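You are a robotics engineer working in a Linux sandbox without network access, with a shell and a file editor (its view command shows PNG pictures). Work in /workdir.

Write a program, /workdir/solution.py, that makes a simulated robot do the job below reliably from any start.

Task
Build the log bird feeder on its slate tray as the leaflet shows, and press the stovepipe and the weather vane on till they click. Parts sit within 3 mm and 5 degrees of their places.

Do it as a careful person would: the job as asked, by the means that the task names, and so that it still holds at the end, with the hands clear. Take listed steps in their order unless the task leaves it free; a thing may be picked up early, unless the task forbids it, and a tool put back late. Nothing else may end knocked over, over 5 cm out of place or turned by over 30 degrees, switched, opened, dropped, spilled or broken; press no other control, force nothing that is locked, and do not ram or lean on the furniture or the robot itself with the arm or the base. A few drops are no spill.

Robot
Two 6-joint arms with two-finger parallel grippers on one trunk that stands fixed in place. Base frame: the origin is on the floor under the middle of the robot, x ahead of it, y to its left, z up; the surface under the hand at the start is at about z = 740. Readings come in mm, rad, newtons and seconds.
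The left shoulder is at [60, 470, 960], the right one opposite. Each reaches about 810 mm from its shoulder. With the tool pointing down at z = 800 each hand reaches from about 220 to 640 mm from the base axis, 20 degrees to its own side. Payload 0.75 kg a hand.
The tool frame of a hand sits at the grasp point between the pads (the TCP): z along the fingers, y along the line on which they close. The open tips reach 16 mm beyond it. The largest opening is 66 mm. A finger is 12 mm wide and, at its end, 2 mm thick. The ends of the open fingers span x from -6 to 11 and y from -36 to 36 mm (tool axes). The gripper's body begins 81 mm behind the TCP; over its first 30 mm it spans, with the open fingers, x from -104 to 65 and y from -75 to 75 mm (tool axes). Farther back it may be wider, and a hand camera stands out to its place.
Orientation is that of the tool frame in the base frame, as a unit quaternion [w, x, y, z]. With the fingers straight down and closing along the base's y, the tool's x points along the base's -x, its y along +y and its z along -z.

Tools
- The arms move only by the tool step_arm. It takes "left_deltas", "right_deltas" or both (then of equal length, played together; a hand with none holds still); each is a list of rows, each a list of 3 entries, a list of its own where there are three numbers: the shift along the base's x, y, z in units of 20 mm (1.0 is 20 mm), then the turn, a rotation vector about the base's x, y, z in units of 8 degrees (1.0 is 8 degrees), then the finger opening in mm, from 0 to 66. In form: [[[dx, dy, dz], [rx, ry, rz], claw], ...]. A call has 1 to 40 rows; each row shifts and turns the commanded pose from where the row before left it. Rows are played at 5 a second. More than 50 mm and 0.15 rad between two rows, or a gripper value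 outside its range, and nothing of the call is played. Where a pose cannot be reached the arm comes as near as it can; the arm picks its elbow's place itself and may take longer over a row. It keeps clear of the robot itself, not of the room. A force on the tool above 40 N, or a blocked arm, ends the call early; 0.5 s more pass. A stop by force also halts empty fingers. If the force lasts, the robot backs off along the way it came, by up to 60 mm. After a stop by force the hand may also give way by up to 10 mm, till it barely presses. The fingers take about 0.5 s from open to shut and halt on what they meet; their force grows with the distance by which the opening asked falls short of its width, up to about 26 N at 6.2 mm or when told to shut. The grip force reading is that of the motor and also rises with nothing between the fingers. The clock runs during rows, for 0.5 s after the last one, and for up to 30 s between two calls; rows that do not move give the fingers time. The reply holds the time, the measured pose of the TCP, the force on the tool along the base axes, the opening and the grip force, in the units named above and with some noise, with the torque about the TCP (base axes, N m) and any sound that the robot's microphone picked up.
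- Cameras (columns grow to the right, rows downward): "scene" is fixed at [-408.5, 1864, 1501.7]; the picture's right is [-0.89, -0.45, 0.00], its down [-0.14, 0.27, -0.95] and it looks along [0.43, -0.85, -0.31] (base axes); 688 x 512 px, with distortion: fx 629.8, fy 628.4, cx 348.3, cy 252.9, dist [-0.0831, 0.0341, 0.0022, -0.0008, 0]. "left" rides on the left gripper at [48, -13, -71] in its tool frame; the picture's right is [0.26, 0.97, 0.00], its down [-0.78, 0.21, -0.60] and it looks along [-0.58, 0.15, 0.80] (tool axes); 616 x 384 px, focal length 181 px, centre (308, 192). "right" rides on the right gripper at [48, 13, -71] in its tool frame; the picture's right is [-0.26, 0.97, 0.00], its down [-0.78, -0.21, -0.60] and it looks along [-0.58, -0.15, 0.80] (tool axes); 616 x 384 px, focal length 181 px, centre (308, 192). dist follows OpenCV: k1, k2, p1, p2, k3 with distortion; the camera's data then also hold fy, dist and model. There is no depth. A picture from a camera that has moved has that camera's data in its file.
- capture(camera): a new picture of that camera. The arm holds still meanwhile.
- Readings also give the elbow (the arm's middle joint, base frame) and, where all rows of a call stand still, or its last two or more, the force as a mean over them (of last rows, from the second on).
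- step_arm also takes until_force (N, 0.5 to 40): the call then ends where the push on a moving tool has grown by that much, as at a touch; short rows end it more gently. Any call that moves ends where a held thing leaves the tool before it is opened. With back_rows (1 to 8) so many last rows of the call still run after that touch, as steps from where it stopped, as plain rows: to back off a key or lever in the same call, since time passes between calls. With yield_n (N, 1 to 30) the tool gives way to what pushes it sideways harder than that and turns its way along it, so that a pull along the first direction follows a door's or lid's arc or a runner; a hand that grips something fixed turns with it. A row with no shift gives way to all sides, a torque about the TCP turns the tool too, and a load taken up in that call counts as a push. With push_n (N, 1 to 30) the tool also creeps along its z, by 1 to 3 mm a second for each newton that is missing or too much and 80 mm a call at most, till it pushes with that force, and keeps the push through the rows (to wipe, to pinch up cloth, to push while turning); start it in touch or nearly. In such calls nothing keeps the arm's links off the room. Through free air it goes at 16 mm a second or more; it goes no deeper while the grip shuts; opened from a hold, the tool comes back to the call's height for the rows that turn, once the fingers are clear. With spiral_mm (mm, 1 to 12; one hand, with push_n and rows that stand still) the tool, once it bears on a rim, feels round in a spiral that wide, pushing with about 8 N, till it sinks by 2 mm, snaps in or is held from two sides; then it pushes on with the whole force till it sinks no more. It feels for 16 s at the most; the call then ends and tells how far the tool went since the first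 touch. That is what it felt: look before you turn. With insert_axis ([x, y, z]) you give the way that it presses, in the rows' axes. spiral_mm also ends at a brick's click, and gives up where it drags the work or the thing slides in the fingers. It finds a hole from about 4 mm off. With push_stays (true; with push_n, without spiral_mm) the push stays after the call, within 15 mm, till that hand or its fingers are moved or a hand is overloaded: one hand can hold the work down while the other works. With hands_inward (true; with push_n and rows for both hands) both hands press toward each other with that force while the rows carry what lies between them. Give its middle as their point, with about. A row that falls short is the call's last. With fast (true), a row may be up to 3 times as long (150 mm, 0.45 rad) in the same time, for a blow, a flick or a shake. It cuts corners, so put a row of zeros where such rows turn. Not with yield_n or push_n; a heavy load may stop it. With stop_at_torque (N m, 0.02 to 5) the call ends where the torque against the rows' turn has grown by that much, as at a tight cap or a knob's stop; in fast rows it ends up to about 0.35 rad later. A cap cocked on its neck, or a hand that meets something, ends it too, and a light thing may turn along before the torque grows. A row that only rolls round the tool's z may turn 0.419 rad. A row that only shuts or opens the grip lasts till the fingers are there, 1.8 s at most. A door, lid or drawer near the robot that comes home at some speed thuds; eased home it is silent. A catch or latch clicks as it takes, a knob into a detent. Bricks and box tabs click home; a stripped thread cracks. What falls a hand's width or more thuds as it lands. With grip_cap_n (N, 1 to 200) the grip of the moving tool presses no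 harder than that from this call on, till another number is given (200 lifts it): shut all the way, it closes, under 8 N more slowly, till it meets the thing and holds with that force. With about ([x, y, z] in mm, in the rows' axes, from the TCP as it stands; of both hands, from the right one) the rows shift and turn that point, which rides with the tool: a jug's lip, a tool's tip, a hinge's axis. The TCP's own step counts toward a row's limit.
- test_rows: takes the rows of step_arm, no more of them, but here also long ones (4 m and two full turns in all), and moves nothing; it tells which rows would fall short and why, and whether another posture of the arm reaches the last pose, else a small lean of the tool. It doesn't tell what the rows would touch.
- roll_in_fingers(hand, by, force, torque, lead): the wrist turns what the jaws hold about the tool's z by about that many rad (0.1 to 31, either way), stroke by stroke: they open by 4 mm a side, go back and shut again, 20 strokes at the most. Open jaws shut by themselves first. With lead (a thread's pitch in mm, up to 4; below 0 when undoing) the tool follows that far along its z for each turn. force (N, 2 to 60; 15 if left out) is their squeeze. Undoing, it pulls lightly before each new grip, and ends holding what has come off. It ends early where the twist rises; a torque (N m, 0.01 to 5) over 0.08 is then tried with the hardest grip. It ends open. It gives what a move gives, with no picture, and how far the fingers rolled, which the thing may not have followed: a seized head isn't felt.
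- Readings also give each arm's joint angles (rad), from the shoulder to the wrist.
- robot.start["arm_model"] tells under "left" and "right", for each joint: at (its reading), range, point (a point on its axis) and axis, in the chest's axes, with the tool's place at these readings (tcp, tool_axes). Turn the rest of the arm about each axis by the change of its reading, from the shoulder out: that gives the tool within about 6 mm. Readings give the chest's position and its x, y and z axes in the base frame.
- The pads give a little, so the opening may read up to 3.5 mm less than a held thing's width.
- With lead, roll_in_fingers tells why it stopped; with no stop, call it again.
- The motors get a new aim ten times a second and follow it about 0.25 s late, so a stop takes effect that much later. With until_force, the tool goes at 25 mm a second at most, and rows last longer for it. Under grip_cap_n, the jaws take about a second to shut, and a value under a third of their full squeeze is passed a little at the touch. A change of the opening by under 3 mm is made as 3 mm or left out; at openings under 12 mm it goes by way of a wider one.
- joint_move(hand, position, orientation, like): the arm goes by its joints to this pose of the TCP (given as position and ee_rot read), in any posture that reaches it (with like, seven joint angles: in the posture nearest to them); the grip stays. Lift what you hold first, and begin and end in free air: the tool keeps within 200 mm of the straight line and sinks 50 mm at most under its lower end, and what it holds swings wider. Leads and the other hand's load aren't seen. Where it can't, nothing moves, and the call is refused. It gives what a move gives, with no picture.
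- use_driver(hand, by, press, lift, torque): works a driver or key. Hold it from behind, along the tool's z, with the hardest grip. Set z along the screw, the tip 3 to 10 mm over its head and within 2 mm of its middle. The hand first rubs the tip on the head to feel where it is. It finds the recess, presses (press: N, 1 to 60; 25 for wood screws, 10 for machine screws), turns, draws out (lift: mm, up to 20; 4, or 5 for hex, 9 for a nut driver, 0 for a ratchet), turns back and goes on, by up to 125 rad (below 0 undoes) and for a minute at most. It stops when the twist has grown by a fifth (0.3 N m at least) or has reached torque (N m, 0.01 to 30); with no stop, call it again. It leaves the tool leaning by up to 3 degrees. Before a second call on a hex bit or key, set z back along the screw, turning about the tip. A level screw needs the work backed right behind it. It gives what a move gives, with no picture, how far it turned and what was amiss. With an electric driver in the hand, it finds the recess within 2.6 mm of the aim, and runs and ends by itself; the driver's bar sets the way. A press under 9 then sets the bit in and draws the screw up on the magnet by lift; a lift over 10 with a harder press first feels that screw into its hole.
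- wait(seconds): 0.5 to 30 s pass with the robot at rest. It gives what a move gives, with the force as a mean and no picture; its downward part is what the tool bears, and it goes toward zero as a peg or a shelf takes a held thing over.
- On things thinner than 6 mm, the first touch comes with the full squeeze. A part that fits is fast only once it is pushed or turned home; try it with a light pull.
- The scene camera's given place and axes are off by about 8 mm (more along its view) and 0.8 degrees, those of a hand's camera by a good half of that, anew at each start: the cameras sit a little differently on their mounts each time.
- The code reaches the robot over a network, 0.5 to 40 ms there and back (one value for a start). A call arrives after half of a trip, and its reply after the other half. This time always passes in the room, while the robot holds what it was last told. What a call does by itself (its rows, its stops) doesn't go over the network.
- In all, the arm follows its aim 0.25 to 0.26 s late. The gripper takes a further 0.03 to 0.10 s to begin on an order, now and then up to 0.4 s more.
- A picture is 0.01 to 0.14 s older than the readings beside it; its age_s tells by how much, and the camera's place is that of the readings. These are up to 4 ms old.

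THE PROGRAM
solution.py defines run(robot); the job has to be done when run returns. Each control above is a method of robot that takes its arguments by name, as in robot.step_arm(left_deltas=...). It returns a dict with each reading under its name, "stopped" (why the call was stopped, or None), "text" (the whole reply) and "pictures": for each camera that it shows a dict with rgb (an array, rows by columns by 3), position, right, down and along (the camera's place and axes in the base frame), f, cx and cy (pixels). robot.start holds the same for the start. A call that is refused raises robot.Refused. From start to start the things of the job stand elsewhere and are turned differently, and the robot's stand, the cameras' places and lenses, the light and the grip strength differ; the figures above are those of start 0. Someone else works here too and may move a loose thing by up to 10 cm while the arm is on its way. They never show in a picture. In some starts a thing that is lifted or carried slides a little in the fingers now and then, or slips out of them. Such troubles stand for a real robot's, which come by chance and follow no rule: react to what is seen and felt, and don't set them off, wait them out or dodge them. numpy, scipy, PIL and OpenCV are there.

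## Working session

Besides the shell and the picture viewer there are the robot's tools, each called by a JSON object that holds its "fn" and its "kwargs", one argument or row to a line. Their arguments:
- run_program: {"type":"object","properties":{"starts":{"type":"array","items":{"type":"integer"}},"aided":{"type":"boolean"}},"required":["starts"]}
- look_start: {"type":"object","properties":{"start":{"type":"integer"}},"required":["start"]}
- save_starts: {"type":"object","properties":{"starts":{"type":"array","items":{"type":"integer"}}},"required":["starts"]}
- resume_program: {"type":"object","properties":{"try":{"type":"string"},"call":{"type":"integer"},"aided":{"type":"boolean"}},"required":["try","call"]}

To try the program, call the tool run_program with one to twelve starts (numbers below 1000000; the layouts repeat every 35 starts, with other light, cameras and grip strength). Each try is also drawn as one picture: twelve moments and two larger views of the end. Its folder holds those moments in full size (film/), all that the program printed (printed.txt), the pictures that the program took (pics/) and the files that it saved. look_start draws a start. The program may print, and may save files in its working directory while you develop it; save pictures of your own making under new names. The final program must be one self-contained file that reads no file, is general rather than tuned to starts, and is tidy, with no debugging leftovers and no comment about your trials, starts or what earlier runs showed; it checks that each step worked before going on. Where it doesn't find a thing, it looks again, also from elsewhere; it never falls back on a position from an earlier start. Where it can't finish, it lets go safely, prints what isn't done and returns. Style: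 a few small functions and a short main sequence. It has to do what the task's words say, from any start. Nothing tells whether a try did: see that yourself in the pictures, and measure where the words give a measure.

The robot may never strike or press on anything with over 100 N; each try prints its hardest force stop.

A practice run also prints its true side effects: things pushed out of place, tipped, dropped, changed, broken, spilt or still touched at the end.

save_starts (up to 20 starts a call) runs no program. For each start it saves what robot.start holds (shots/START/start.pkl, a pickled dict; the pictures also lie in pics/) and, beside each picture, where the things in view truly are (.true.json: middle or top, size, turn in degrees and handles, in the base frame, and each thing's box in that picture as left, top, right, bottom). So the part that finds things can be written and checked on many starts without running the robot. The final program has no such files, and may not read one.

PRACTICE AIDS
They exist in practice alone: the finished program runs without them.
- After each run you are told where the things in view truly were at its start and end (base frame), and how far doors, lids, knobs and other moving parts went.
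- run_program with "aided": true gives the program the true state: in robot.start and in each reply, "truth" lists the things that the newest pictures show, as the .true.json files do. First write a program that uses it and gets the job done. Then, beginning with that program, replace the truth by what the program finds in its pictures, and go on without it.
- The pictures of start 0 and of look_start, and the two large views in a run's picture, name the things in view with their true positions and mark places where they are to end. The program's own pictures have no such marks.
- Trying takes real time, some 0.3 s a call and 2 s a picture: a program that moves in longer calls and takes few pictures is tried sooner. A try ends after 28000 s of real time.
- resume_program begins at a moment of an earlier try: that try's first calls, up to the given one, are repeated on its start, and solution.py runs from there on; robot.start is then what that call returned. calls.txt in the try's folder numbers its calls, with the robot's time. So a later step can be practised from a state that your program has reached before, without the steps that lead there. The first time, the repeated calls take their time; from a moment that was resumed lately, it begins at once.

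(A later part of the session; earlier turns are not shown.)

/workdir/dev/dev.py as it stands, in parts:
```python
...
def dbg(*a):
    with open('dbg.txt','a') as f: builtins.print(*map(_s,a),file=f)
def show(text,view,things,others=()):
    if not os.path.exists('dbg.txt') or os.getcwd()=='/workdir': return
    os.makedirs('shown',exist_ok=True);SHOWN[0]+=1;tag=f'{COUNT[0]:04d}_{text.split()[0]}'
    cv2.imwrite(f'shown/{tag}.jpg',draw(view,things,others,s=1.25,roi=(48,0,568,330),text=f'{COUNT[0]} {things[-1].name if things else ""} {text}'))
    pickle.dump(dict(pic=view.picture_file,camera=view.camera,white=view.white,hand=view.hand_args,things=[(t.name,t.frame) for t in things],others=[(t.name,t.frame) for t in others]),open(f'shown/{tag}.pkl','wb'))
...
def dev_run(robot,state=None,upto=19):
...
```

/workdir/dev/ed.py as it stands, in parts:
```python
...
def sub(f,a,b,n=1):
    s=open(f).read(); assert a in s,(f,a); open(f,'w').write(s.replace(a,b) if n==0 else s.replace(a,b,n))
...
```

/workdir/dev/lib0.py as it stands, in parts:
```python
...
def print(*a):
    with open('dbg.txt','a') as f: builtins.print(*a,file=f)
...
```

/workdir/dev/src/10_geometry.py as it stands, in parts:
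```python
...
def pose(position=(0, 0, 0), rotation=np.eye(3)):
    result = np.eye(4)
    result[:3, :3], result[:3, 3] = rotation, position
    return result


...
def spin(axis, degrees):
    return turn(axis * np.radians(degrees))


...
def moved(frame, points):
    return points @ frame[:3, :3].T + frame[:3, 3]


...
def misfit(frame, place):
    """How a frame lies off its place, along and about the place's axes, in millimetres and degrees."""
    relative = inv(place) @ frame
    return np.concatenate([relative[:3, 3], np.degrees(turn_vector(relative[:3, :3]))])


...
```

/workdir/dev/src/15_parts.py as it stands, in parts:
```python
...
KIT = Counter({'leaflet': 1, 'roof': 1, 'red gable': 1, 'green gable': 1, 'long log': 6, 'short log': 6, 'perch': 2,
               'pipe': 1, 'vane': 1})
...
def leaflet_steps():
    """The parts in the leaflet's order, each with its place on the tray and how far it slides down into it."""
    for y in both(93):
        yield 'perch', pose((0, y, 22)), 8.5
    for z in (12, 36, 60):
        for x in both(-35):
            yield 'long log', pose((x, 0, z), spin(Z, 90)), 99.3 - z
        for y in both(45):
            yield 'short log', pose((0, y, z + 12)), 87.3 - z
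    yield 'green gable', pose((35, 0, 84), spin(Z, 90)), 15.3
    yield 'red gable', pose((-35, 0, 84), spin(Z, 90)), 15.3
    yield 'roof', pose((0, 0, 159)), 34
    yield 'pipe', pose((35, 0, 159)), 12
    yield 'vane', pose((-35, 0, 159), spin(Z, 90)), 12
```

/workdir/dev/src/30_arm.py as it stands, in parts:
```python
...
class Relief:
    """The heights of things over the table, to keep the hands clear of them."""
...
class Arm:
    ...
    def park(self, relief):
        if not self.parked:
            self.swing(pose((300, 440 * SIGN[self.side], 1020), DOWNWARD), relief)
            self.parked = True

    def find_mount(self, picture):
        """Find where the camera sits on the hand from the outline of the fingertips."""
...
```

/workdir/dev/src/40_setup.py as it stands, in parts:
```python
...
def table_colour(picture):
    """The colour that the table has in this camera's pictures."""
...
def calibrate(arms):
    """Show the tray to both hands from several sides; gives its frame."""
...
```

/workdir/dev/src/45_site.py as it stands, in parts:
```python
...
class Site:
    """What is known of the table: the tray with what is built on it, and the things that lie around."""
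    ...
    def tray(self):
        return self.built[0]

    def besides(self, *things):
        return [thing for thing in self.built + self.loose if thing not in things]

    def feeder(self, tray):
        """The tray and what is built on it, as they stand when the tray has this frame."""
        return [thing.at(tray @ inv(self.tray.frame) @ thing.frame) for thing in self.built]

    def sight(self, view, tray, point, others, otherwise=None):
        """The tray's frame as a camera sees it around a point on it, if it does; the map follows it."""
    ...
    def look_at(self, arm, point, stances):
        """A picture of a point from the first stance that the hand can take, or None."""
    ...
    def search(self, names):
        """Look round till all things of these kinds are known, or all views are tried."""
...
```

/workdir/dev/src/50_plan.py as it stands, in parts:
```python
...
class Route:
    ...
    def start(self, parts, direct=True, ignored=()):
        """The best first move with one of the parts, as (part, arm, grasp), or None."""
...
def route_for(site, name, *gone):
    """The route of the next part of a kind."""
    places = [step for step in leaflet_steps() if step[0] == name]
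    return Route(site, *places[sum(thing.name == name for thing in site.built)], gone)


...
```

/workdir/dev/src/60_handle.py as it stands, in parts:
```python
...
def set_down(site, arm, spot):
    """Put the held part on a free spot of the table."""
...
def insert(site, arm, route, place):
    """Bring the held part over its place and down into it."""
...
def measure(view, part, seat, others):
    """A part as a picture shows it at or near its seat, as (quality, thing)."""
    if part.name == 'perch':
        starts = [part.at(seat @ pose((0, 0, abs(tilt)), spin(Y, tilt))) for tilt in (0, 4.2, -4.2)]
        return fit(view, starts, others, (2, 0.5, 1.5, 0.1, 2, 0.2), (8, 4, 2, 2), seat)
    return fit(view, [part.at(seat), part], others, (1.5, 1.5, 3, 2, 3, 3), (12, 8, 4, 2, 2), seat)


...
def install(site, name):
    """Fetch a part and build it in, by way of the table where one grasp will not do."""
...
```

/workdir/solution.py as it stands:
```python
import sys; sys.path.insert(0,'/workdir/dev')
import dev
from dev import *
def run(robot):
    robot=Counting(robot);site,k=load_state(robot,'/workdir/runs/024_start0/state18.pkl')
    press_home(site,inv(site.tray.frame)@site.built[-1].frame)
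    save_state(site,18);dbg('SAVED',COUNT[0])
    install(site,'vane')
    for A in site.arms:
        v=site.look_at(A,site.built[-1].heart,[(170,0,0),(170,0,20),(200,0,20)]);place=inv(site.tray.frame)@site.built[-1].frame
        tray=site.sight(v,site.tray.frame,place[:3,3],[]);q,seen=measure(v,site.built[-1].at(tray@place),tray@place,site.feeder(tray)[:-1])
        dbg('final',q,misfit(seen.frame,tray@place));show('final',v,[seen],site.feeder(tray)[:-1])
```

```bash
cd /workdir/dev; cat src/60_handle.py; cat dev.py ed.py lg.sh sh.py
```

```text
# ---------------------------------------------------------------- taking and setting down

def squarings(held):
    """The poses in the hand that the flat pads can turn a part to."""
    for normal in np.vstack([held[:3, 1:3].T, -held[:3, 1:3].T]):
        if normal[1] > 0.6:
            squared = pose(rotation=turn(unit(np.cross(normal, Y)) * np.arccos(min(normal[1], 1)))) @ held
            yield shifted(squared, -Y * squared[1, 3])


def locate_load(site, arm, view, guesses=()):
    """Measure how the part sits in the fingers; tells whether it was seen there."""
    loads = [arm.load.at(arm.tool @ frame) for frame in [*guesses, arm.load.frame]]
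    if arm.load.name == 'perch':
        quality, seen = fit(view, doubles(loads[0]), site.besides(), (3, 1, 1.5, 0.1, 1.5, 1), (8, 4, 2, 2), loads[0].frame)
    else:
        quality, seen = fit(view, loads, site.besides(), (3, 2, 3, 4, 6, 4), (12, 8, 4, 2, 2), arm.tool)
    dbg('    load', quality, misfit(inv(arm.tool) @ seen.frame @ inv(arm.load.frame), np.eye(4)))
    show('load %.2f' % quality, view, [seen], site.besides())
    if arm.gap < WIDTH[seen.name] - 5:
        raise Setback(f'the {seen.name} has slipped out')
    if quality > 0.25:
        arm.load = seen.at(inv(arm.tool) @ seen.frame)
    return quality > 0.25


def take(site, part, arm, grasp):
    """Have a close look at a part, pinch it and lift it."""
    site.go(arm, standoff(part.frame @ grasp), opening=opening_for(part.name))
    view = arm.look()
    site.refresh(view, part)
    quality, seen = fit(view, doubles(part), site.besides(part))
    dbg('    look %.2f' % quality, misfit(seen.frame, part.frame))
    show('pick %.2f' % quality, view, [seen], site.besides(part))
    if quality < 0.45:
        site.refind(view, part)
        raise Setback(f'the {part.name} is not where it was')
    site.loose[site.loose.index(part)] = seen
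    tool = seen.frame @ grasp
    if abs(misfit(seen.frame, part.frame)).max() > 12 or np.isinf(arm.strain(tool)):
        raise Setback(f'the {part.name} has moved')
    arm.glide(tool @ pose((0, 0, -25)), tool, step=8, rests=2)
    arm.settle(tool, (1.5, 1.5, 1.5))
    arm.grip(0, grip_cap_n=200)
    dbg('    gap', arm.gap, misfit(arm.tool, tool))
    if not -4 < arm.gap - WIDTH[part.name] < 8:
        raise Setback(f'the fingers missed the {part.name}')
    site.loose.remove(seen)
    arm.load = seen.at(inv(arm.tool) @ seen.frame)
    arm.glide(raised(arm.tool, 40), step=10, rests=2)
    if not locate_load(site, arm, arm.look(), squarings(arm.load.frame)):
        arm.glide(tool, step=6, rests=2)
        site.lost.append(let_go(arm))
        raise Setback(f'the {part.name} was taken badly')


def let_go(arm):
    """Open the fingers and draw the hand up; gives the part as it was left."""
    part, arm.load = arm.held, None
    arm.grip(opening_for(part.name))
    arm.glide(raised(arm.tool, 20), raised(arm.tool @ pose((0, 0, -20)), 35), step=8, rests=2)
    return part


def set_down(site, arm, spot):
    """Put the held part on a free spot of the table."""
    site.go(arm, arm.bringing(raised(spot, 40)))
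    locate_load(site, arm, arm.look())
    tool = arm.bringing(spot)
    arm.glide(raised(tool, 15), raised(tool, -1), step=5, rests=2)
    arm.settle(raised(tool, -1), (9, 9, 2))
    part = let_go(arm)
    site.loose.append(part.at(shifted(spot, (part.frame - spot)[:3, 3] * (1, 1, 0))))


# ---------------------------------------------------------------- building

def survey(site, arm, tray, place):
    """Measure the load and the tray in one picture; gives the tray's frame."""
    view = arm.look()
    if not locate_load(site, arm, view):
        raise Setback(f'the {arm.load.name} is not seen in the hand')
    return site.sight(view, tray, place[:3, 3], [arm.held], tray)


def thread(arm, rim):
    """Slide the held part about on the pins' tips, wider and wider, till it sinks onto them."""
    lead = np.array([0, 0, -6.0])
    arm.glide(arm.bringing(shifted(rim, lead)), step=3)
    for count in range(28):
        error = (arm.held.frame - rim)[:3, 3]
        dbg('      thread', count, lead, error)
        if error[2] < -4.5:
            return
        radius = np.clip(0.25 * (count - 2), 0, 4)
        lead[:2] -= 0.7 * (error[:2] - radius * np.array([np.cos(count), np.sin(count)]))
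        lead = np.append(lead[:2].clip(-12, 12), max(lead[2] - 1.5, -12))
        arm.follow([arm.joints(arm.bringing(shifted(rim, lead)))])
    raise Setback(f'the {arm.load.name} did not go on')


def lower(arm, seat):
    """Take the held part down its pins."""
    while (height := arm.held.frame[2, 3] - seat[2, 3]) > 2.5:
        arm.glide(arm.bringing(raised(seat, max(height - 25, -3))), step=5)
        dbg('      lower', diff(arm.held.frame, seat))
        if arm.held.frame[2, 3] - seat[2, 3] > height - 1:
            break


def cradle(arm, seat):
    """Set the perch down with one end on a cradle's wall, so that it tips in the slack fingers, and slide it home."""
    outward = np.sign((seat[:3, 3] - shoulder(arm.side)) @ seat[:3, 0]) * seat[:3, 0]
    above = arm.bringing(shifted(seat, 15 * Z - 5.5 * outward))
    arm.glide(above, step=4, rests=2)
    arm.settle(above, (1.2, 1.2, 4))
    dbg('      cradle', diff(arm.held.frame, seat))
    arm.glide(raised(above, -18), step=3, rests=2, grip_cap_n=13)
    dbg('      cradle', diff(arm.held.frame, seat), arm.reply[arm.side+'_finger_force'])
    arm.glide(shifted(arm.tool, 9 * outward + 0.5 * Z), step=2, rests=2)
    dbg('      cradle', diff(arm.held.frame, seat), arm.reply[arm.side+'_finger_force'])
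    arm.glide(shifted(arm.tool, 1.5 * outward - 6 * Z), step=2, rests=2)
    dbg('      cradle', diff(arm.held.frame, seat), arm.reply[arm.side+'_finger_force'])


def insert(site, arm, route, place):
    """Bring the held part over its place and down into it."""
    aside = 120 * SIGN[arm.side] * (route.name == 'roof')
    site.go(arm, arm.bringing(site.tray.frame @ shifted(place, (0, aside, route.slide + HOVER))))
    tray = survey(site, arm, site.tray.frame, place)
    if route.name == 'perch':
        return cradle(arm, tray @ place)
    rim = raised(place, route.slide)
    if aside:
        site.go(arm, arm.bringing(tray @ raised(rim, HOVER)))
    arm.glide(arm.bringing(tray @ raised(rim, 7)), step=5, rests=2)
    tray = survey(site, arm, tray, place)
    thread(arm, tray @ rim)
    tray = survey(site, arm, tray, place)
    dbg('    threaded', misfit(arm.held.frame, tray @ rim))
    ends = np.array([(-35, 0, 0), (35, 0, 0)]) * (route.name in PINNED)
    error = moved(arm.held.frame, ends) - moved(tray @ rim, ends)
    if norm(error[:, :2], axis=1).max() > 5 or error[:, 2].max() > -1:
        raise Setback(f'the {route.name} is not on its pins')
    points, margins = hand_points(opening_for(route.name))
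    drop = np.clip(route.relief.dip(arm.bringing(site.tray.frame @ place), points, margins), 0, route.allowed)
    lower(arm, tray @ raised(place, drop))


def measure(view, part, seat, others):
    """A part as a picture shows it at or near its seat, as (quality, thing)."""
    if part.name == 'perch':
        starts = [part.at(seat @ pose((0, 0, abs(tilt)), spin(Y, tilt))) for tilt in (0, 4.2, -4.2)]
        return fit(view, starts, others, (2, 0.5, 1.5, 0.1, 2, 0.2), (8, 4, 2, 2), seat)
    return fit(view, [part.at(seat), part], others, (1.5, 1.5, 3, 2, 3, 3), (12, 8, 4, 2, 2), seat)


def inspect(site, arm, part, place):
    """Check from aslant, if need be from several sides, that a part sits in its place, and count it as built."""
    tolerance, best = (3.5, 3.5, 5, 5, 1.8, 5) if part.name == 'perch' else (4, 4, 4.5, 5, 4, 5), (0.0, part)
    for swerve in (-35, -50) if part.name == 'perch' else (0, 35):
        site.loose.append(part)
        stances = product((200, 240, 300), (0,), (35, 20), np.multiply((1, 0.5), swerve * SIGN[arm.side]))
        view = site.look_at(arm, moved(site.tray.frame, place[:3, 3]), stances)
        site.loose.remove(part)
        if view is None or (tray := site.sight(view, site.tray.frame, place[:3, 3], [part])) is None:
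            continue
        quality, seen = measure(view, part, tray @ place, site.feeder(tray) + site.loose)
        dbg('    inspect', quality, misfit(seen.frame, tray @ place))
        show('inspect %.2f' % quality, view, [seen], site.feeder(tray) + site.loose)
        if quality > 0.25 and np.all(abs(misfit(seen.frame, tray @ place)) < tolerance):
            return site.built.append(part.at(site.tray.frame @ place))
        best = max(best, (quality, seen), key=merit)
        if quality > 0.25 and part.name == 'perch':
            break
    (site.loose if best[0] > 0.25 else site.lost).append(best[1])
    raise Setback(f'the {part.name} does not sit in its place')


def straighten(arm, tool):
    """Turn the vane on its pin by pinching the fish between the flat pads."""
    arm.glide(raised(tool, 15), step=5, rests=2)
    arm.settle(raised(tool, 15), (0.8, 0.8, 3))
    arm.grip(0, grip_cap_n=200)
    arm.grip(20)


def press(site, arm, part, stance):
    """Press the pipe or the vane straight down with the fingertips, harder and harder, till it clicks."""
    place, tray = inv(site.tray.frame) @ part.frame, site.tray.frame
    site.go(arm, raised(part.frame @ stance, 35), opening=20)
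    for height in (16, 6):
        view = arm.look()
        tray = site.sight(view, tray, place[:3, 3], [], tray)
        if part.name == 'vane':
            quality, seen = measure(view, part.at(tray @ place), tray @ place, site.feeder(tray)[:-1])
            dbg('    vane', quality, misfit(seen.frame, tray @ place))
            show('vane %.2f' % quality, view, [seen], site.feeder(tray)[:-1])
            if quality < 0.4 or abs(misfit(seen.frame, tray @ place)[5]) > 2:
                straighten(arm, tray @ place @ stance)
        arm.glide(raised(tray @ place @ stance, height), step=5, rests=2)
    tool, lead = tray @ place @ stance, np.zeros(2)
    arm.grip(9)
    arm.settle(raised(tool, 4), (1, 1, 4))
    for force in (1.5, 3, *range(5, 30, 3)):
        error = (tool - arm.tool)[:3, 3]
        lead += 0.5 * (error[:2] - error[:2].clip(-0.8, 0.8))
        arm.push(shifted(tool, (*lead, -error[2])), force)
        dbg('    push', force, diff(arm.tool, tool), np.array(arm.reply[arm.side + '_mean force']), arm.gap)
        if arm.clicked:
            break


def press_home(site, place):
    """Press the part that was built in last till it clicks, from another side each time."""
    tried = np.zeros((len(site.arms), len(stances := pressings(site.built[-1].name))))
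    for _ in range(5):
        if any(arm.clicked for arm in site.arms):
            return
        part = site.built[-1]
        tools, relief = part.frame @ stances, Relief(site.besides(part))
        costs = np.array([effort(arm, relief, part.name, tools, raised(tools, 35)) + tools[:, 2, 2] for arm in site.arms])
        side, stance = np.unravel_index((costs + tried).argmin(), costs.shape)
        arm, tried[side] = site.arms[side], tried[side] + 0.5 * (stances[:, :3, 2] @ stances[stance, :3, 2] > 0.95)
        dbg('  press', arm.side, costs[side, stance], tools[stance, :3, 2])
        with suppress(Setback):
            press(site, arm, part, stances[stance])
        with suppress(Setback):
            arm.glide(raised(arm.tool, 3), rests=2)
            arm.glide(raised(arm.tool, 40), step=6, opening=16)
        if not arm.clicked:
            inspect(site, arm, site.built.pop(), place)
    if not any(arm.clicked for arm in site.arms):
        raise Failure(f'the {site.built[-1].name} did not click')


def build_in(site, arm, route, place):
    """Put the held part in its place, let go of it and make sure that it sits there."""
    for hand in site.arms:
        hand.clicked = False
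    insert(site, arm, route, place)
    part = let_go(arm)
    if part.name in ('pipe', 'vane'):
        site.built.append(part.at(site.tray.frame @ place))
        press_home(site, place)
    else:
        inspect(site, arm, part, place)


def recover(site):
    """After a setback, get the hands free and empty."""
    for arm in (arm for arm in site.arms if not arm.parked):
        if arm.load and arm.gap < WIDTH[arm.load.name] - 5:
            site.lost.append(arm.held)
            arm.load = None
        if not arm.load:
            arm.grip(max(arm.opening, min(arm.gap + 12, 66), 30))
        arm.glide(raised(arm.tool @ pose((0, 0, -10 * (not arm.load))), 25), step=8)


def install(site, name):
    """Fetch a part and build it in, by way of the table where one grasp will not do."""
    insertions = site.setbacks = 0
    for _ in range(20):
        try:
            arm = next((arm for arm in site.arms if arm.load), None)
            if arm is None:
                site.search({thing.name for thing in site.lost} | ({name} - {thing.name for thing in site.loose}))
                if not any(thing.name == name for thing in site.loose):
                    raise Failure(f'no {name} was found')
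                part, arm, grasp = first_move(site, name)
                insertions = 0
                take(site, part, arm, grasp)
            route = route_for(site, arm.load.name)
            if route.name == name and insertions < 2 and (place := route.place(arm)) is not None:
                insertions += 1
                return build_in(site, arm, route, place)
            if (spot := route.spot(arm, apart=route.name != name)) is None:
                raise Failure(f'there is nowhere to put the {route.name}')
            dbg('  stage', spot[:3, 3], heading(spot))
            set_down(site, arm, spot)
        except Setback as setback:
            dbg('  SETBACK', setback)
            site.setbacks += 1
            recover(site)
    raise Failure(f'the {name} would not go into its place')


def get_ready(robot):
    """Calibrate the arms, and find the tray and the parts."""
    arms = [Arm(robot, side) for side in SIGN]
    for arm in arms:
        picture = robot.start['pictures'][arm.side]
        arm.white = table_colour(picture)
        arm.find_mount(picture)
    site = Site(arms, calibrate(arms))
    site.search(KIT)
    return site
import pickle,sys,glob,time,builtins,os
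for _f in sorted(glob.glob('/workdir/dev/src/*.py')): exec(compile(open(_f).read(),_f,'exec'))
np.set_printoptions(precision=2,suppress=True,linewidth=220)
LOG=[]
COUNT=[0];SHOWN=[0]
def _s(x):
    if isinstance(x,np.ndarray): return '['+' '.join('%.1f'%v for v in x.ravel())+']'
    if isinstance(x,(float,np.floating)): return '%.2f'%x
    if isinstance(x,(list,tuple)): return '('+' '.join(map(_s,x))+')'
    return str(x)
def dbg(*a):
    with open('dbg.txt','a') as f: builtins.print(*map(_s,a),file=f)
def show(text,view,things,others=()):
    if not os.path.exists('dbg.txt') or os.getcwd()=='/workdir': return
    os.makedirs('shown',exist_ok=True);SHOWN[0]+=1;tag=f'{COUNT[0]:04d}_{text.split()[0]}'
    cv2.imwrite(f'shown/{tag}.jpg',draw(view,things,others,s=1.25,roi=(48,0,568,330),text=f'{COUNT[0]} {things[-1].name if things else ""} {text}'))
    pickle.dump(dict(pic=view.picture_file,camera=view.camera,white=view.white,hand=view.hand_args,things=[(t.name,t.frame) for t in things],others=[(t.name,t.frame) for t in others]),open(f'shown/{tag}.pkl','wb'))
class Counting:
    def __init__(s,robot): s.r=robot;s.start=robot.start;s.Refused=robot.Refused
    def __getattr__(s,k):
        f=getattr(s.r,k)
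        def g(**kw):
            COUNT[0]+=1;r=f(**kw)
            odd=[f'{k}={v}' for k,v in r.items() if not k.startswith(('left_','right_','chest')) and k not in('time','text','pictures','truth','taken') and 'joints allow' not in k and v is not None]
            if odd: dbg('      [%d]'%COUNT[0],' '.join(odd)[:300])
            if k=='capture':
                p=r['pictures'][kw['camera']];os.makedirs('raw',exist_ok=True);s.last=os.path.abspath(f'raw/{COUNT[0]:04d}.pkl');pickle.dump(p,open(s.last,'wb'))
            return r
        return g
_look=Arm.look
def _look2(self):
    v=_look(self);v.picture_file=self.robot.last;v.hand_args=(self.gap,self.mount)
    pickle.dump(dict(pic=v.picture_file,camera=v.camera,white=v.white,hand=v.hand_args,side=self.side,read=self.read,things=[],others=[]),open(v.picture_file[:-4]+'v.pkl','wb'));return v
Arm.look=_look2
def load_shown(path):
    D=pickle.load(open(path,'rb'));gap,mount=D['hand']
    v=View(pickle.load(open(D['pic'],'rb')),D['camera'],D['white'],[(Shape(finger_solids(gap,0,1)+finger_solids(gap,1,5)),inv(mount))])
    return v,[Thing(*t) for t in D['things']],[Thing(*t) for t in D['others']]
def save_state(site,k):
    T=lambda L:[(t.name,t.frame) for t in L]
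    pickle.dump(dict(call=COUNT[0],k=k,arms=[{a:b for a,b in vars(A).items() if a not in('robot','reply','load','load_')}|{'load_':A.load and (A.load.name,A.load.frame)} for A in site.arms],site={a:T(b) if a in('built','loose','lost') else b for a,b in vars(site).items() if a!='arms'}),open(f'state{k:02d}.pkl','wb'))
def load_state(robot,path):
    D=pickle.load(open(path,'rb'));COUNT[0]=D['call'];arms=[]
    for d in D['arms']:
        A=Arm.__new__(Arm);vars(A).update(d);A.robot=robot;A.clicked=False;A.load=Thing(*d['load_']) if d.get('load_') else None;arms.append(A)
    site=Site(arms,np.eye(4))
    for a,b in D['site'].items(): setattr(site,a,[Thing(*t) for t in b] if a in('built','loose','lost') else b)
    return site,D['k']
def dev_run(robot,state=None,upto=19):
    robot=Counting(robot);t0=time.time();c0=time.process_time()
    site,k0=load_state(robot,state) if state else (get_ready(robot),0)
    try:
        for k,step in list(enumerate(leaflet_steps()))[k0:upto]:
            save_state(site,k);dbg('STEP',k,step[0],'call',COUNT[0],'t',round(time.time()-t0),'cpu',round(time.process_time()-c0))
            install(site,step[0])
        save_state(site,upto);dbg('END call',COUNT[0],'t',round(time.time()-t0),'cpu',round(time.process_time()-c0))
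        for A in site.arms: A.park(Relief(site.besides()))
    except Failure as e: dbg('FAILURE',e);print('FAILURE',e)
def draw(view,things,others=(),s=2,roi=(108,0,508,260),gain=1.5,text=''):
    im=cv2.resize(np.clip(view.rgb[...,::-1]*gain,0,255).astype(np.uint8),None,fx=s,fy=s,interpolation=cv2.INTER_CUBIC)
    if things:
      points,normals,inner,outer,weight,*_=visible_edges(view,things,others,3.0)
      px=view.pixels(points)
      if len(px):
        off,st=edge_strengths(view,px,normals,inner,outer,2)
        good=((st>0.12)&(abs(off)<1.2)).any(1)
        for p,g in zip(px,good): cv2.circle(im,tuple(((p+.5)*s*16-8).astype(int)),14,(0,255,0) if g else (255,0,255),-1,cv2.LINE_AA,4)
    im=np.ascontiguousarray(im[int(roi[1]*s):int(roi[3]*s),int(roi[0]*s):int(roi[2]*s)][::-1,::-1]);cv2.putText(im,text,(5,18),0,.55,(0,255,255),1,cv2.LINE_AA);return im
def sheet(ims,cols,path='/tmp/a.png'):
    ims=list(ims)
    while len(ims)%cols: ims.append(ims[0]*0)
    cv2.imwrite(path,np.vstack([np.hstack(ims[i:i+cols]) for i in range(0,len(ims),cols)]))
def white_of(p):
    v=View(p,camera_pose(p),None);px=np.stack(np.meshgrid(np.arange(0,616,3),np.arange(0,135,3)),-1)
    P=v.on_level(px,740);m=(P[...,0]>290)&(P[...,0]<600)&(abs(P[...,1])<450)
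    c=v.colours(px)[m];ch=np.log(c[:,0]+4)-np.log(c[:,2]+4)
    k=(abs(ch-0.28)<0.2)&(c[:,1]>np.percentile(c[:,1],40))
    return np.median(c[k],0)
def diff(a,b):
    "a relative to b, world axes"
    return np.r_[a[:3,3]-b[:3,3],np.degrees(turn_vector(a[:3,:3]@b[:3,:3].T))]
def rel(a,b):
    d=inv(b)@a;return np.r_[d[:3,3],np.degrees(turn_vector(d[:3,:3]))]
def truth_things(T):
    return [(t['name'].replace('birch ',''),pose(t['centre'][:2]+[746 if 'perch' in t['name'] else 752],spin(Z,t['yaw']))) for t in T if 'roof' not in t['name']]
def all_truth(s):
    import json;T={}
    for f in glob.glob(f'/workdir/shots/{s%35}/pics/*.true.json'):
        for t in json.load(open(f))['things']: T[t['name'],tuple(t['centre'])]=t
    return truth_things(T.values())
def load_views(run,survey=True):
    D=pickle.load(open(f'/workdir/runs/{run}/log.pkl','rb'));V=[]
    for l in D['log']:
        if survey is not None and bool(l.get('survey'))!=survey: continue
        off,mount,white=D['arms'][l['side']]
        fingers=Shape(finger_solids(l['gap'],0,1)+finger_solids(l['gap'],1,5))
        V.append(View(l['pic'],forward(l['side'],l['read']+off)@mount,white,[(fingers,inv(mount))]))
    return V,D['tray']
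def survey_views(run):
    "the 14 survey views of a full run, and the tray"
    if os.path.exists(f'/workdir/runs/{run}/log.pkl'): return load_views(run)
    D=pickle.load(open(f'/workdir/runs/{run}/state00.pkl','rb'))
    fs=[f for f in sorted(glob.glob(f'/workdir/runs/{run}/raw/*v.pkl')) if int(f[-9:-5])<=D['call']]
    V=[load_shown(f)[0] for f in fs];return [v for v,f in zip(V,fs) if int(f[-9:-5])>35],D['site']['built'][0][1]
_play=Arm.play
TRACE=[]
def _play2(self,*a,**k):
    try: _play(self,*a,**k)
    finally:
        r=self.reply;TRACE.append(dict(call=COUNT[0],side=self.side,aim=self.aim.copy(),read=self.read.copy(),wrench=np.r_[r[self.side+'_force'],r[self.side+'_ft_torque']],gap=self.gap))
        if len(TRACE)%5==0: pickle.dump(TRACE,open('trace.pkl','wb'))
Arm.play=_play2
import os
os.chdir('/workdir/dev/src')
def sub(f,a,b,n=1):
    s=open(f).read(); assert a in s,(f,a); open(f,'w').write(s.replace(a,b) if n==0 else s.replace(a,b,n))
def cut(f,a,b,new):
    s=open(f).read(); i=s.index(a); j=s.index(b,i) if b else len(s); open(f,'w').write(s[:i]+new+s[j:])
#!/bin/bash
# lg.sh run [from-step] [lines]
sed -n "/^STEP ${2:-0} /,\$p" /workdir/runs/$1/dbg.txt | grep -v "settle\|thread [0-9]\|lower\|^    load\|^    sight" | cut -c1-130 | head -${3:-40}
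import sys,glob,cv2,numpy as np
run=glob.glob(f'/workdir/runs/{sys.argv[1]}')[0]
fs=[f for p in sys.argv[2:] for f in sorted(glob.glob(f'{run}/shown/*{p}*.jpg'))]
ims=[cv2.imread(f) for f in fs];c=2 if len(ims)<=6 else 3
if c==3: ims=[cv2.resize(i,None,fx=.8,fy=.8,interpolation=cv2.INTER_AREA) for i in ims]
while len(ims)%c: ims.append(ims[0]*0)
cv2.imwrite('/tmp/a.png',np.vstack([np.hstack(ims[i:i+c]) for i in range(0,len(ims),c)]))
```

```bash
cd /workdir; python dev/sh.py '028*' 0587_vane 0603_final 0606_final; ls runs | tail -8; ls runs/028*; ls runs/028*/shown
```

```text
022_start15
023_start0
023_start15
024_start0
025_start0
026_start0
027_start0
028_start0
calls.txt
dbg.txt
film
film.png
pics
printed.txt
raw
shown
solution.py
state18.pkl
trace.pkl
0533_sight.jpg
0533_sight.pkl
0535_sight.jpg
0535_sight.pkl
0551_pick.jpg
0551_pick.pkl
0558_load.jpg
0558_load.pkl
0560_load.jpg
0560_load.pkl
0565_pick.jpg
0565_pick.pkl
0569_pick.jpg
0569_pick.pkl
0574_load.jpg
0574_load.pkl
0577_load.jpg
0577_load.pkl
0577_sight.jpg
0577_sight.pkl
0579_load.jpg
0579_load.pkl
0579_sight.jpg
0579_sight.pkl
0581_load.jpg
0581_load.pkl
0581_sight.jpg
0581_sight.pkl
0587_sight.jpg
0587_sight.pkl
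0587_vane.jpg
0587_vane.pkl
0589_sight.jpg
0589_sight.pkl
0589_vane.jpg
0589_vane.pkl
0603_final.jpg
0603_final.pkl
0603_sight.jpg
0603_sight.pkl
0606_final.jpg
0606_final.pkl
0606_sight.jpg
0606_sight.pkl
```

View /tmp/a.png

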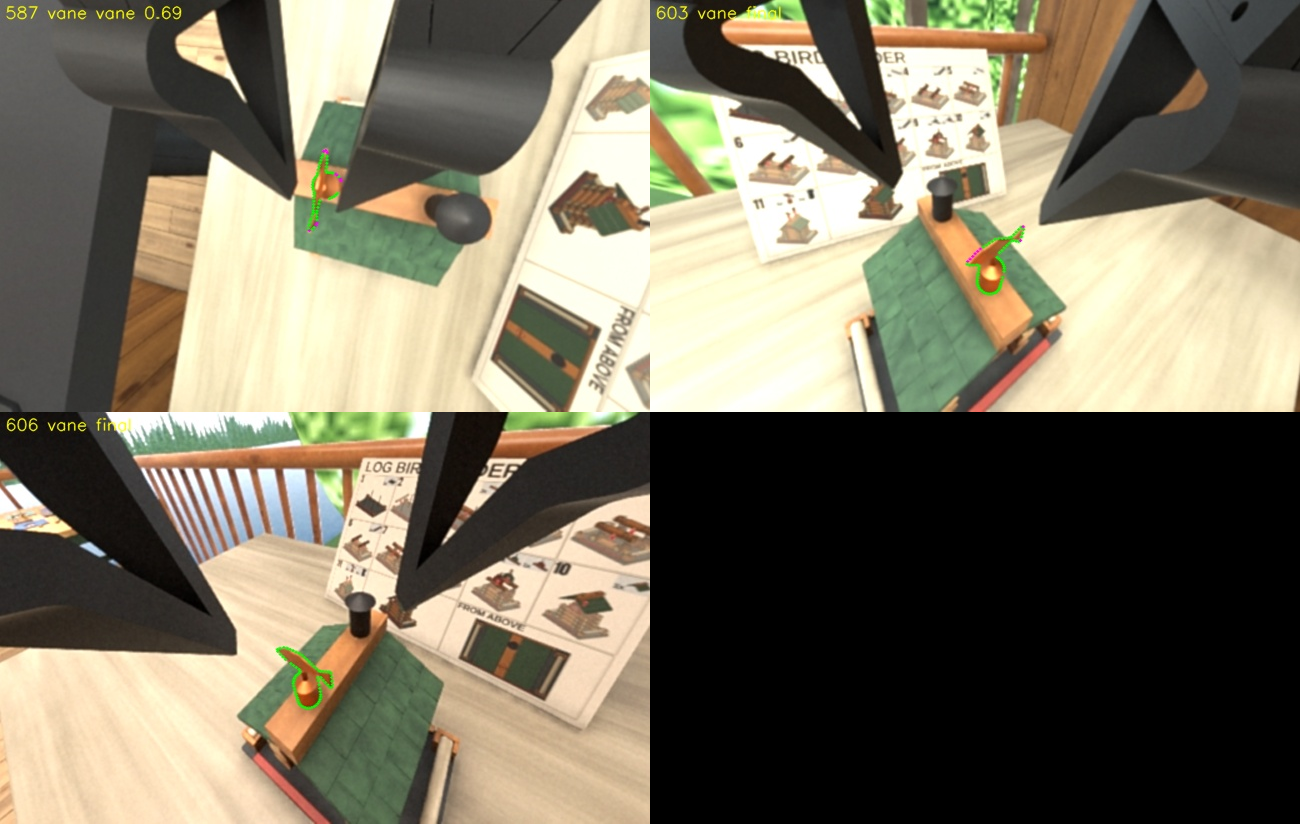

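```bash
cd /workdir/dev; cat > e_.py <<'E'
from ed import *
sub('15_parts.py',"""    yield 'roof', pose((0, 0, 159)), 34
    yield 'pipe', pose((35, 0, 159)), 12
    yield 'vane', pose((-35, 0, 159), spin(Z, 90)), 12""","""    yield 'roof', pose((0, 0, 161)), 32
    yield 'pipe', pose((35, 0, 161)), 10
    yield 'vane', pose((-35, 0, 161), spin(Z, 90)), 10""")
s=open('60_handle.py').read()
i=s.index('def get_ready')
open('60_handle.py','w').write(s[:i].rstrip()+'\n')
open('70_main.py','w').write('''# ---------------------------------------------------------------- the job

def get_ready(robot):
    """Calibrate the arms, and find the tray and the parts."""
    arms = [Arm(robot, side) for side in SIGN]
    for arm in arms:
        picture = robot.start['pictures'][arm.side]
        arm.white = table_colour(picture)
        arm.find_mount(picture)
    site = Site(arms, calibrate(arms))
    site.search(KIT)
    return site


def withdraw(site):
    """Put down whatever is still held, and take both hands away from the work."""
    for arm in site.arms:
        with suppress(Setback):
            if arm.load:
                spot = route_for(site, arm.load.name).spot(arm, apart=True)
                if spot is not None:
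                    set_down(site, arm, spot)
            arm.park(Relief(site.besides()))


def run(robot):
    site, remaining = None, [name for name, _, _ in leaflet_steps()]
    try:
        site = get_ready(robot)
        while remaining:
            install(site, remaining[0])
            remaining.pop(0)
    except (Failure, Setback, robot.Refused) as reason:
        print(f'Stopped, because {reason}. Not done: {", ".join(remaining)}.')
    if site:
        withdraw(site)
''')
E
python e_.py
cat > build.py <<'E'
"""python dev/build.py final | dev [state] [upto]"""
import sys,glob,re
if sys.argv[1]=='final':
    parts=[open(f).read().strip('\n') for f in sorted(glob.glob('/workdir/dev/src/*.py'))]
    s='\n\n\n'.join(parts)+'\n'
    s=''.join(l for l in s.splitlines(True) if not re.match(r'\s*(dbg|show)\(',l))
    assert 'dbg' not in s and 'show(' not in s
    compile(s,'solution.py','exec')
    open('/workdir/solution.py','w').write(s);print(len(s.splitlines()),'lines; longest',max(map(len,s.splitlines())))
else:
    import shutil,os,time
    snap='/workdir/dev/snap/%d'%time.time();os.makedirs(snap)
    shutil.copytree('/workdir/dev/src',snap+'/src');open(snap+'/dev.py','w').write(open('/workdir/dev/dev.py').read().replace('/workdir/dev/src',snap+'/src'))
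    state=sys.argv[2] if len(sys.argv)>2 and sys.argv[2]!='-' else None
    upto=int(sys.argv[3]) if len(sys.argv)>3 else 19
    open('/workdir/solution.py','w').write(f"import sys\nsys.path.insert(0,{snap!r})\nfrom dev import *\ndef run(robot):\n    dev_run(robot,{state!r},{upto})\n")
E
python - <<'E'
s=open('/workdir/dev/dev.py').read()
s=s.replace("""        for A in site.arms: A.park(Relief(site.besides()))
    except Failure as e: dbg('FAILURE',e);print('FAILURE',e)
""","""    except (Failure,Setback,robot.Refused) as e: dbg('FAILURE',e);print('FAILURE',e)
    if upto==19 and len(site.built)==20:
        for A in site.arms:
            v=site.look_at(A,moved(site.tray.frame,np.array([0,0,160.])),product((220,260,300),(0,),(35,20),(0,20,-20)))
            if v is not None and (tray:=site.sight(v,site.tray.frame,(0,0,160),[])) is not None:
                F=site.feeder(tray)
                for j in (-3,-2,-1):
                    O=[t for t in F if t is not F[j]];q,seen=measure(v,F[j],F[j].frame,O);dbg('  final',seen.name,q,misfit(seen.frame,F[j].frame))
                show('final',v,[seen],O)
    withdraw(site)
""")
open('/workdir/dev/dev.py','w').write(s)
E
cd /workdir; python dev/build.py final; python dev/build.py dev; cat solution.py
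```

```text
1538 lines; longest 147
import sys
sys.path.insert(0,'/workdir/dev/snap/1798820142')
from dev import *
def run(robot):
    dev_run(robot,None,19)
```

{"fn": "run_program", "kwargs": {
  "starts": [1,10,20,26]
}}

```text
start 1: the program ran to its end; ended at 468 s after 248 calls; force stops 0; side effects: none; picture: runs/029_start1/film.png
truly, at the start (base frame, mm): birch perch middle [304.0, -19.0, 746.0], turned 81.0 degrees; birch perch middle [363.0, 27.0, 746.0], turned -98.0 degrees; long log middle [322.0, 413.0, 752.0], turned -92.0 degrees; long log middle [363.0, 368.0, 752.0], turned -91.0 degrees; short log middle [313.0, 170.0, 752.0], turned 69.0 degrees; short log middle [385.0, 188.0, 752.0], turned -83.0 degrees; long log middle [434.0, 352.0, 752.0], turned -79.0 degrees; long log middle [546.0, 338.0, 752.0], turned -74.0 degrees; short log middle [485.0, 204.0, 752.0], turned -89.0 degrees; short log middle [637.0, 48.0, 752.0], turned -117.0 degrees; long log middle [713.0, 271.0, 752.0], turned 84.0 degrees; long log middle [638.0, 418.0, 752.0], turned 94.0 degrees; short log middle [565.0, 188.0, 752.0], turned 88.0 degrees; short log middle [618.0, 264.0, 752.0], turned -78.0 degrees; red gable middle [510.0, -197.0, 789.0], turned -88.0 degrees; green gable middle [580.0, -247.0, 789.0], turned -84.0 degrees
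truly, at the end (base frame, mm): birch perch middle [506.0, -94.0, 776.0], turned 180.0 degrees; birch perch middle [506.0, 92.0, 776.0], turned 180.0 degrees; long log middle [322.0, 413.0, 752.0], turned -92.0 degrees; long log middle [363.0, 368.0, 752.0], turned -91.0 degrees; short log middle [313.0, 170.0, 752.0], turned 69.0 degrees; short log middle [385.0, 188.0, 752.0], turned -83.0 degrees; long log middle [434.0, 352.0, 752.0], turned -79.0 degrees; long log middle [546.0, 338.0, 752.0], turned -74.0 degrees; short log middle [485.0, 204.0, 752.0], turned -89.0 degrees; short log middle [637.0, 48.0, 752.0], turned -117.0 degrees; long log middle [713.0, 271.0, 752.0], turned 84.0 degrees; long log middle [638.0, 418.0, 752.0], turned 94.0 degrees; short log middle [565.0, 188.0, 752.0], turned 88.0 degrees; short log middle [618.0, 264.0, 752.0], turned -78.0 degrees; red gable middle [510.0, -197.0, 789.0], turned -88.0 degrees; green gable middle [580.0, -247.0, 789.0], turned -84.0 degrees
FAILURE the perch would not go into its place

start 10: the program ran to its end; ended at 807 s after 388 calls; force stops 0; side effects: none; picture: runs/029_start10/film.png
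truly, at the start (base frame, mm): birch perch middle [311.0, -148.0, 746.0], turned 1.0 degrees; birch perch middle [586.0, -78.0, 746.0], turned 94.0 degrees; long log middle [253.0, 333.0, 752.0], turned -74.0 degrees; long log middle [322.0, 391.0, 752.0], turned -83.0 degrees; short log middle [286.0, -46.0, 752.0], turned 79.0 degrees; short log middle [341.0, 160.0, 752.0], turned 91.0 degrees; long log middle [502.0, 371.0, 752.0], turned -94.0 degrees; long log middle [389.0, 359.0, 752.0], turned -95.0 degrees; short log middle [294.0, 191.0, 752.0], turned -91.0 degrees; short log middle [397.0, 202.0, 752.0], turned -77.0 degrees; long log middle [559.0, 379.0, 752.0], turned 89.0 degrees; long log middle [763.0, 288.0, 752.0], turned 57.0 degrees; short log middle [465.0, 195.0, 752.0], turned -89.0 degrees; short log middle [587.0, 179.0, 752.0], turned -36.0 degrees; red gable middle [530.0, -227.0, 789.0], turned -85.0 degrees; green gable middle [630.0, -141.0, 789.0], turned -92.0 degrees
truly, at the end (base frame, mm): birch perch middle [478.0, -87.0, 776.0], turned -8.0 degrees; birch perch middle [463.0, -58.0, 764.0], turned -1.0 degrees; long log middle [253.0, 333.0, 752.0], turned -74.0 degrees; long log middle [322.0, 391.0, 752.0], turned -83.0 degrees; short log middle [286.0, -46.0, 752.0], turned 79.0 degrees; short log middle [341.0, 160.0, 752.0], turned 91.0 degrees; long log middle [502.0, 371.0, 752.0], turned -94.0 degrees; long log middle [389.0, 359.0, 752.0], turned -95.0 degrees; short log middle [294.0, 191.0, 752.0], turned -91.0 degrees; short log middle [397.0, 202.0, 752.0], turned -77.0 degrees; long log middle [559.0, 379.0, 752.0], turned 89.0 degrees; long log middle [763.0, 288.0, 752.0], turned 57.0 degrees; short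 log middle [465.0, 195.0, 752.0], turned -89.0 degrees; short log middle [587.0, 179.0, 752.0], turned -36.0 degrees; red gable middle [530.0, -227.0, 789.0], turned -85.0 degrees; green gable middle [630.0, -141.0, 789.0], turned -92.0 degrees
FAILURE no perch was found

start 20: the program ran to its end; ended at 2445 s after 1208 calls; force stops 2, the hardest at 48 N; side effects: none; picture: runs/029_start20/film.png
truly, at the start (base frame, mm): birch perch middle [341.0, 32.0, 746.0], turned 73.0 degrees; birch perch middle [393.0, 33.0, 746.0], turned -95.0 degrees; long log middle [311.0, 430.0, 752.0], turned -97.0 degrees; long log middle [389.0, 398.0, 752.0], turned -86.0 degrees; short log middle [318.0, 171.0, 752.0], turned -91.0 degrees; short log middle [383.0, 248.0, 752.0], turned -97.0 degrees; long log middle [436.0, 458.0, 752.0], turned -93.0 degrees; long log middle [489.0, 426.0, 752.0], turned -96.0 degrees; short log middle [657.0, 226.0, 752.0], turned 83.0 degrees; short log middle [648.0, 38.0, 752.0], turned 62.0 degrees; long log middle [621.0, 459.0, 752.0], turned 27.0 degrees; long log middle [703.0, 324.0, 752.0], turned -179.0 degrees; short log middle [458.0, 253.0, 752.0], turned -122.0 degrees; short log middle [583.0, 305.0, 752.0], turned -78.0 degrees; red gable middle [516.0, -188.0, 789.0], turned -89.0 degrees; green gable middle [580.0, -179.0, 789.0], turned -88.0 degrees
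truly, at the end (base frame, mm): birch perch middle [511.0, -55.0, 776.0], turned -2.0 degrees; birch perch middle [517.0, 130.0, 776.0], turned -2.0 degrees; long log middle [549.0, 35.0, 790.0], turned 88.0 degrees; long log middle [479.0, 38.0, 766.0], turned 88.0 degrees; short log middle [516.0, 82.0, 802.0], turned 178.0 degrees; short log middle [513.0, -8.0, 778.0], turned -2.0 degrees; long log middle [548.0, 36.0, 766.0], turned -92.0 degrees; long log middle [549.0, 35.0, 814.0], turned -92.0 degrees; short log middle [512.0, -8.0, 826.0], turned -1.0 degrees; short log middle [648.0, 38.0, 752.0], turned 62.0 degrees; long log middle [479.0, 38.0, 790.0], turned -92.0 degrees; long log middle [479.0, 38.0, 814.0], turned 88.0 degrees; short log middle [513.0, -8.0, 802.0], turned -2.0 degrees; short log middle [516.0, 82.0, 778.0], turned -2.0 degrees; red gable middle [516.0, -188.0, 789.0], turned -89.0 degrees; green gable middle [580.0, -179.0, 789.0], turned -88.0 degrees
FAILURE no short log was found

start 26: the program ran to its end; ended at 1904 s after 978 calls; force stops 0; side effects: none; picture: runs/029_start26/film.png
truly, at the start (base frame, mm): birch perch middle [291.0, -111.0, 746.0], turned -54.0 degrees; birch perch middle [568.0, -76.0, 746.0], turned 82.0 degrees; long log middle [260.0, 345.0, 752.0], turned -71.0 degrees; long log middle [336.0, 413.0, 752.0], turned 86.0 degrees; short log middle [262.0, 86.0, 752.0], turned -77.0 degrees; short log middle [337.0, 150.0, 752.0], turned -97.0 degrees; long log middle [392.0, 389.0, 752.0], turned 85.0 degrees; long log middle [440.0, 332.0, 752.0], turned -92.0 degrees; short log middle [384.0, 155.0, 752.0], turned -89.0 degrees; short log middle [538.0, 138.0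, 752.0], turned -123.0 degrees; long log middle [494.0, 287.0, 752.0], turned -90.0 degrees; long log middle [540.0, 355.0, 752.0], turned -92.0 degrees; short log middle [755.0, 335.0, 752.0], turned 75.0 degrees; short log middle [612.0, 141.0, 752.0], turned 92.0 degrees; red gable middle [432.0, -262.0, 789.0], turned -88.0 degrees; green gable middle [526.0, -314.0, 789.0], turned -114.0 degrees
truly, at the end (base frame, mm): birch perch middle [456.0, -144.0, 776.0], turned 179.0 degrees; birch perch middle [460.0, 42.0, 776.0], turned 179.0 degrees; long log middle [423.0, -51.0, 789.0], turned 89.0 degrees; long log middle [423.0, -51.0, 813.0], turned -91.0 degrees; short log middle [457.0, -96.0, 778.0], turned 179.0 degrees; short log middle [459.0, -6.0, 778.0], turned 179.0 degrees; long log middle [493.0, -53.0, 789.0], turned 89.0 degrees; long log middle [422.0, -50.0, 766.0], turned -91.0 degrees; short log middle [457.0, -96.0, 801.0], turned 179.0 degrees; short log middle [459.0, -7.0, 801.0], turned -2.0 degrees; long log middle [493.0, -53.0, 766.0], turned 89.0 degrees; long log middle [493.0, -52.0, 813.0], turned -91.0 degrees; short log middle [459.0, -7.0, 825.0], turned -1.0 degrees; short log middle [457.0, -97.0, 825.0], turned -1.0 degrees; red gable middle [423.0, -52.0, 875.0], turned 89.0 degrees; green gable middle [493.0, -53.0, 875.0], turned 89.0 degrees
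FAILURE no pipe was found
```

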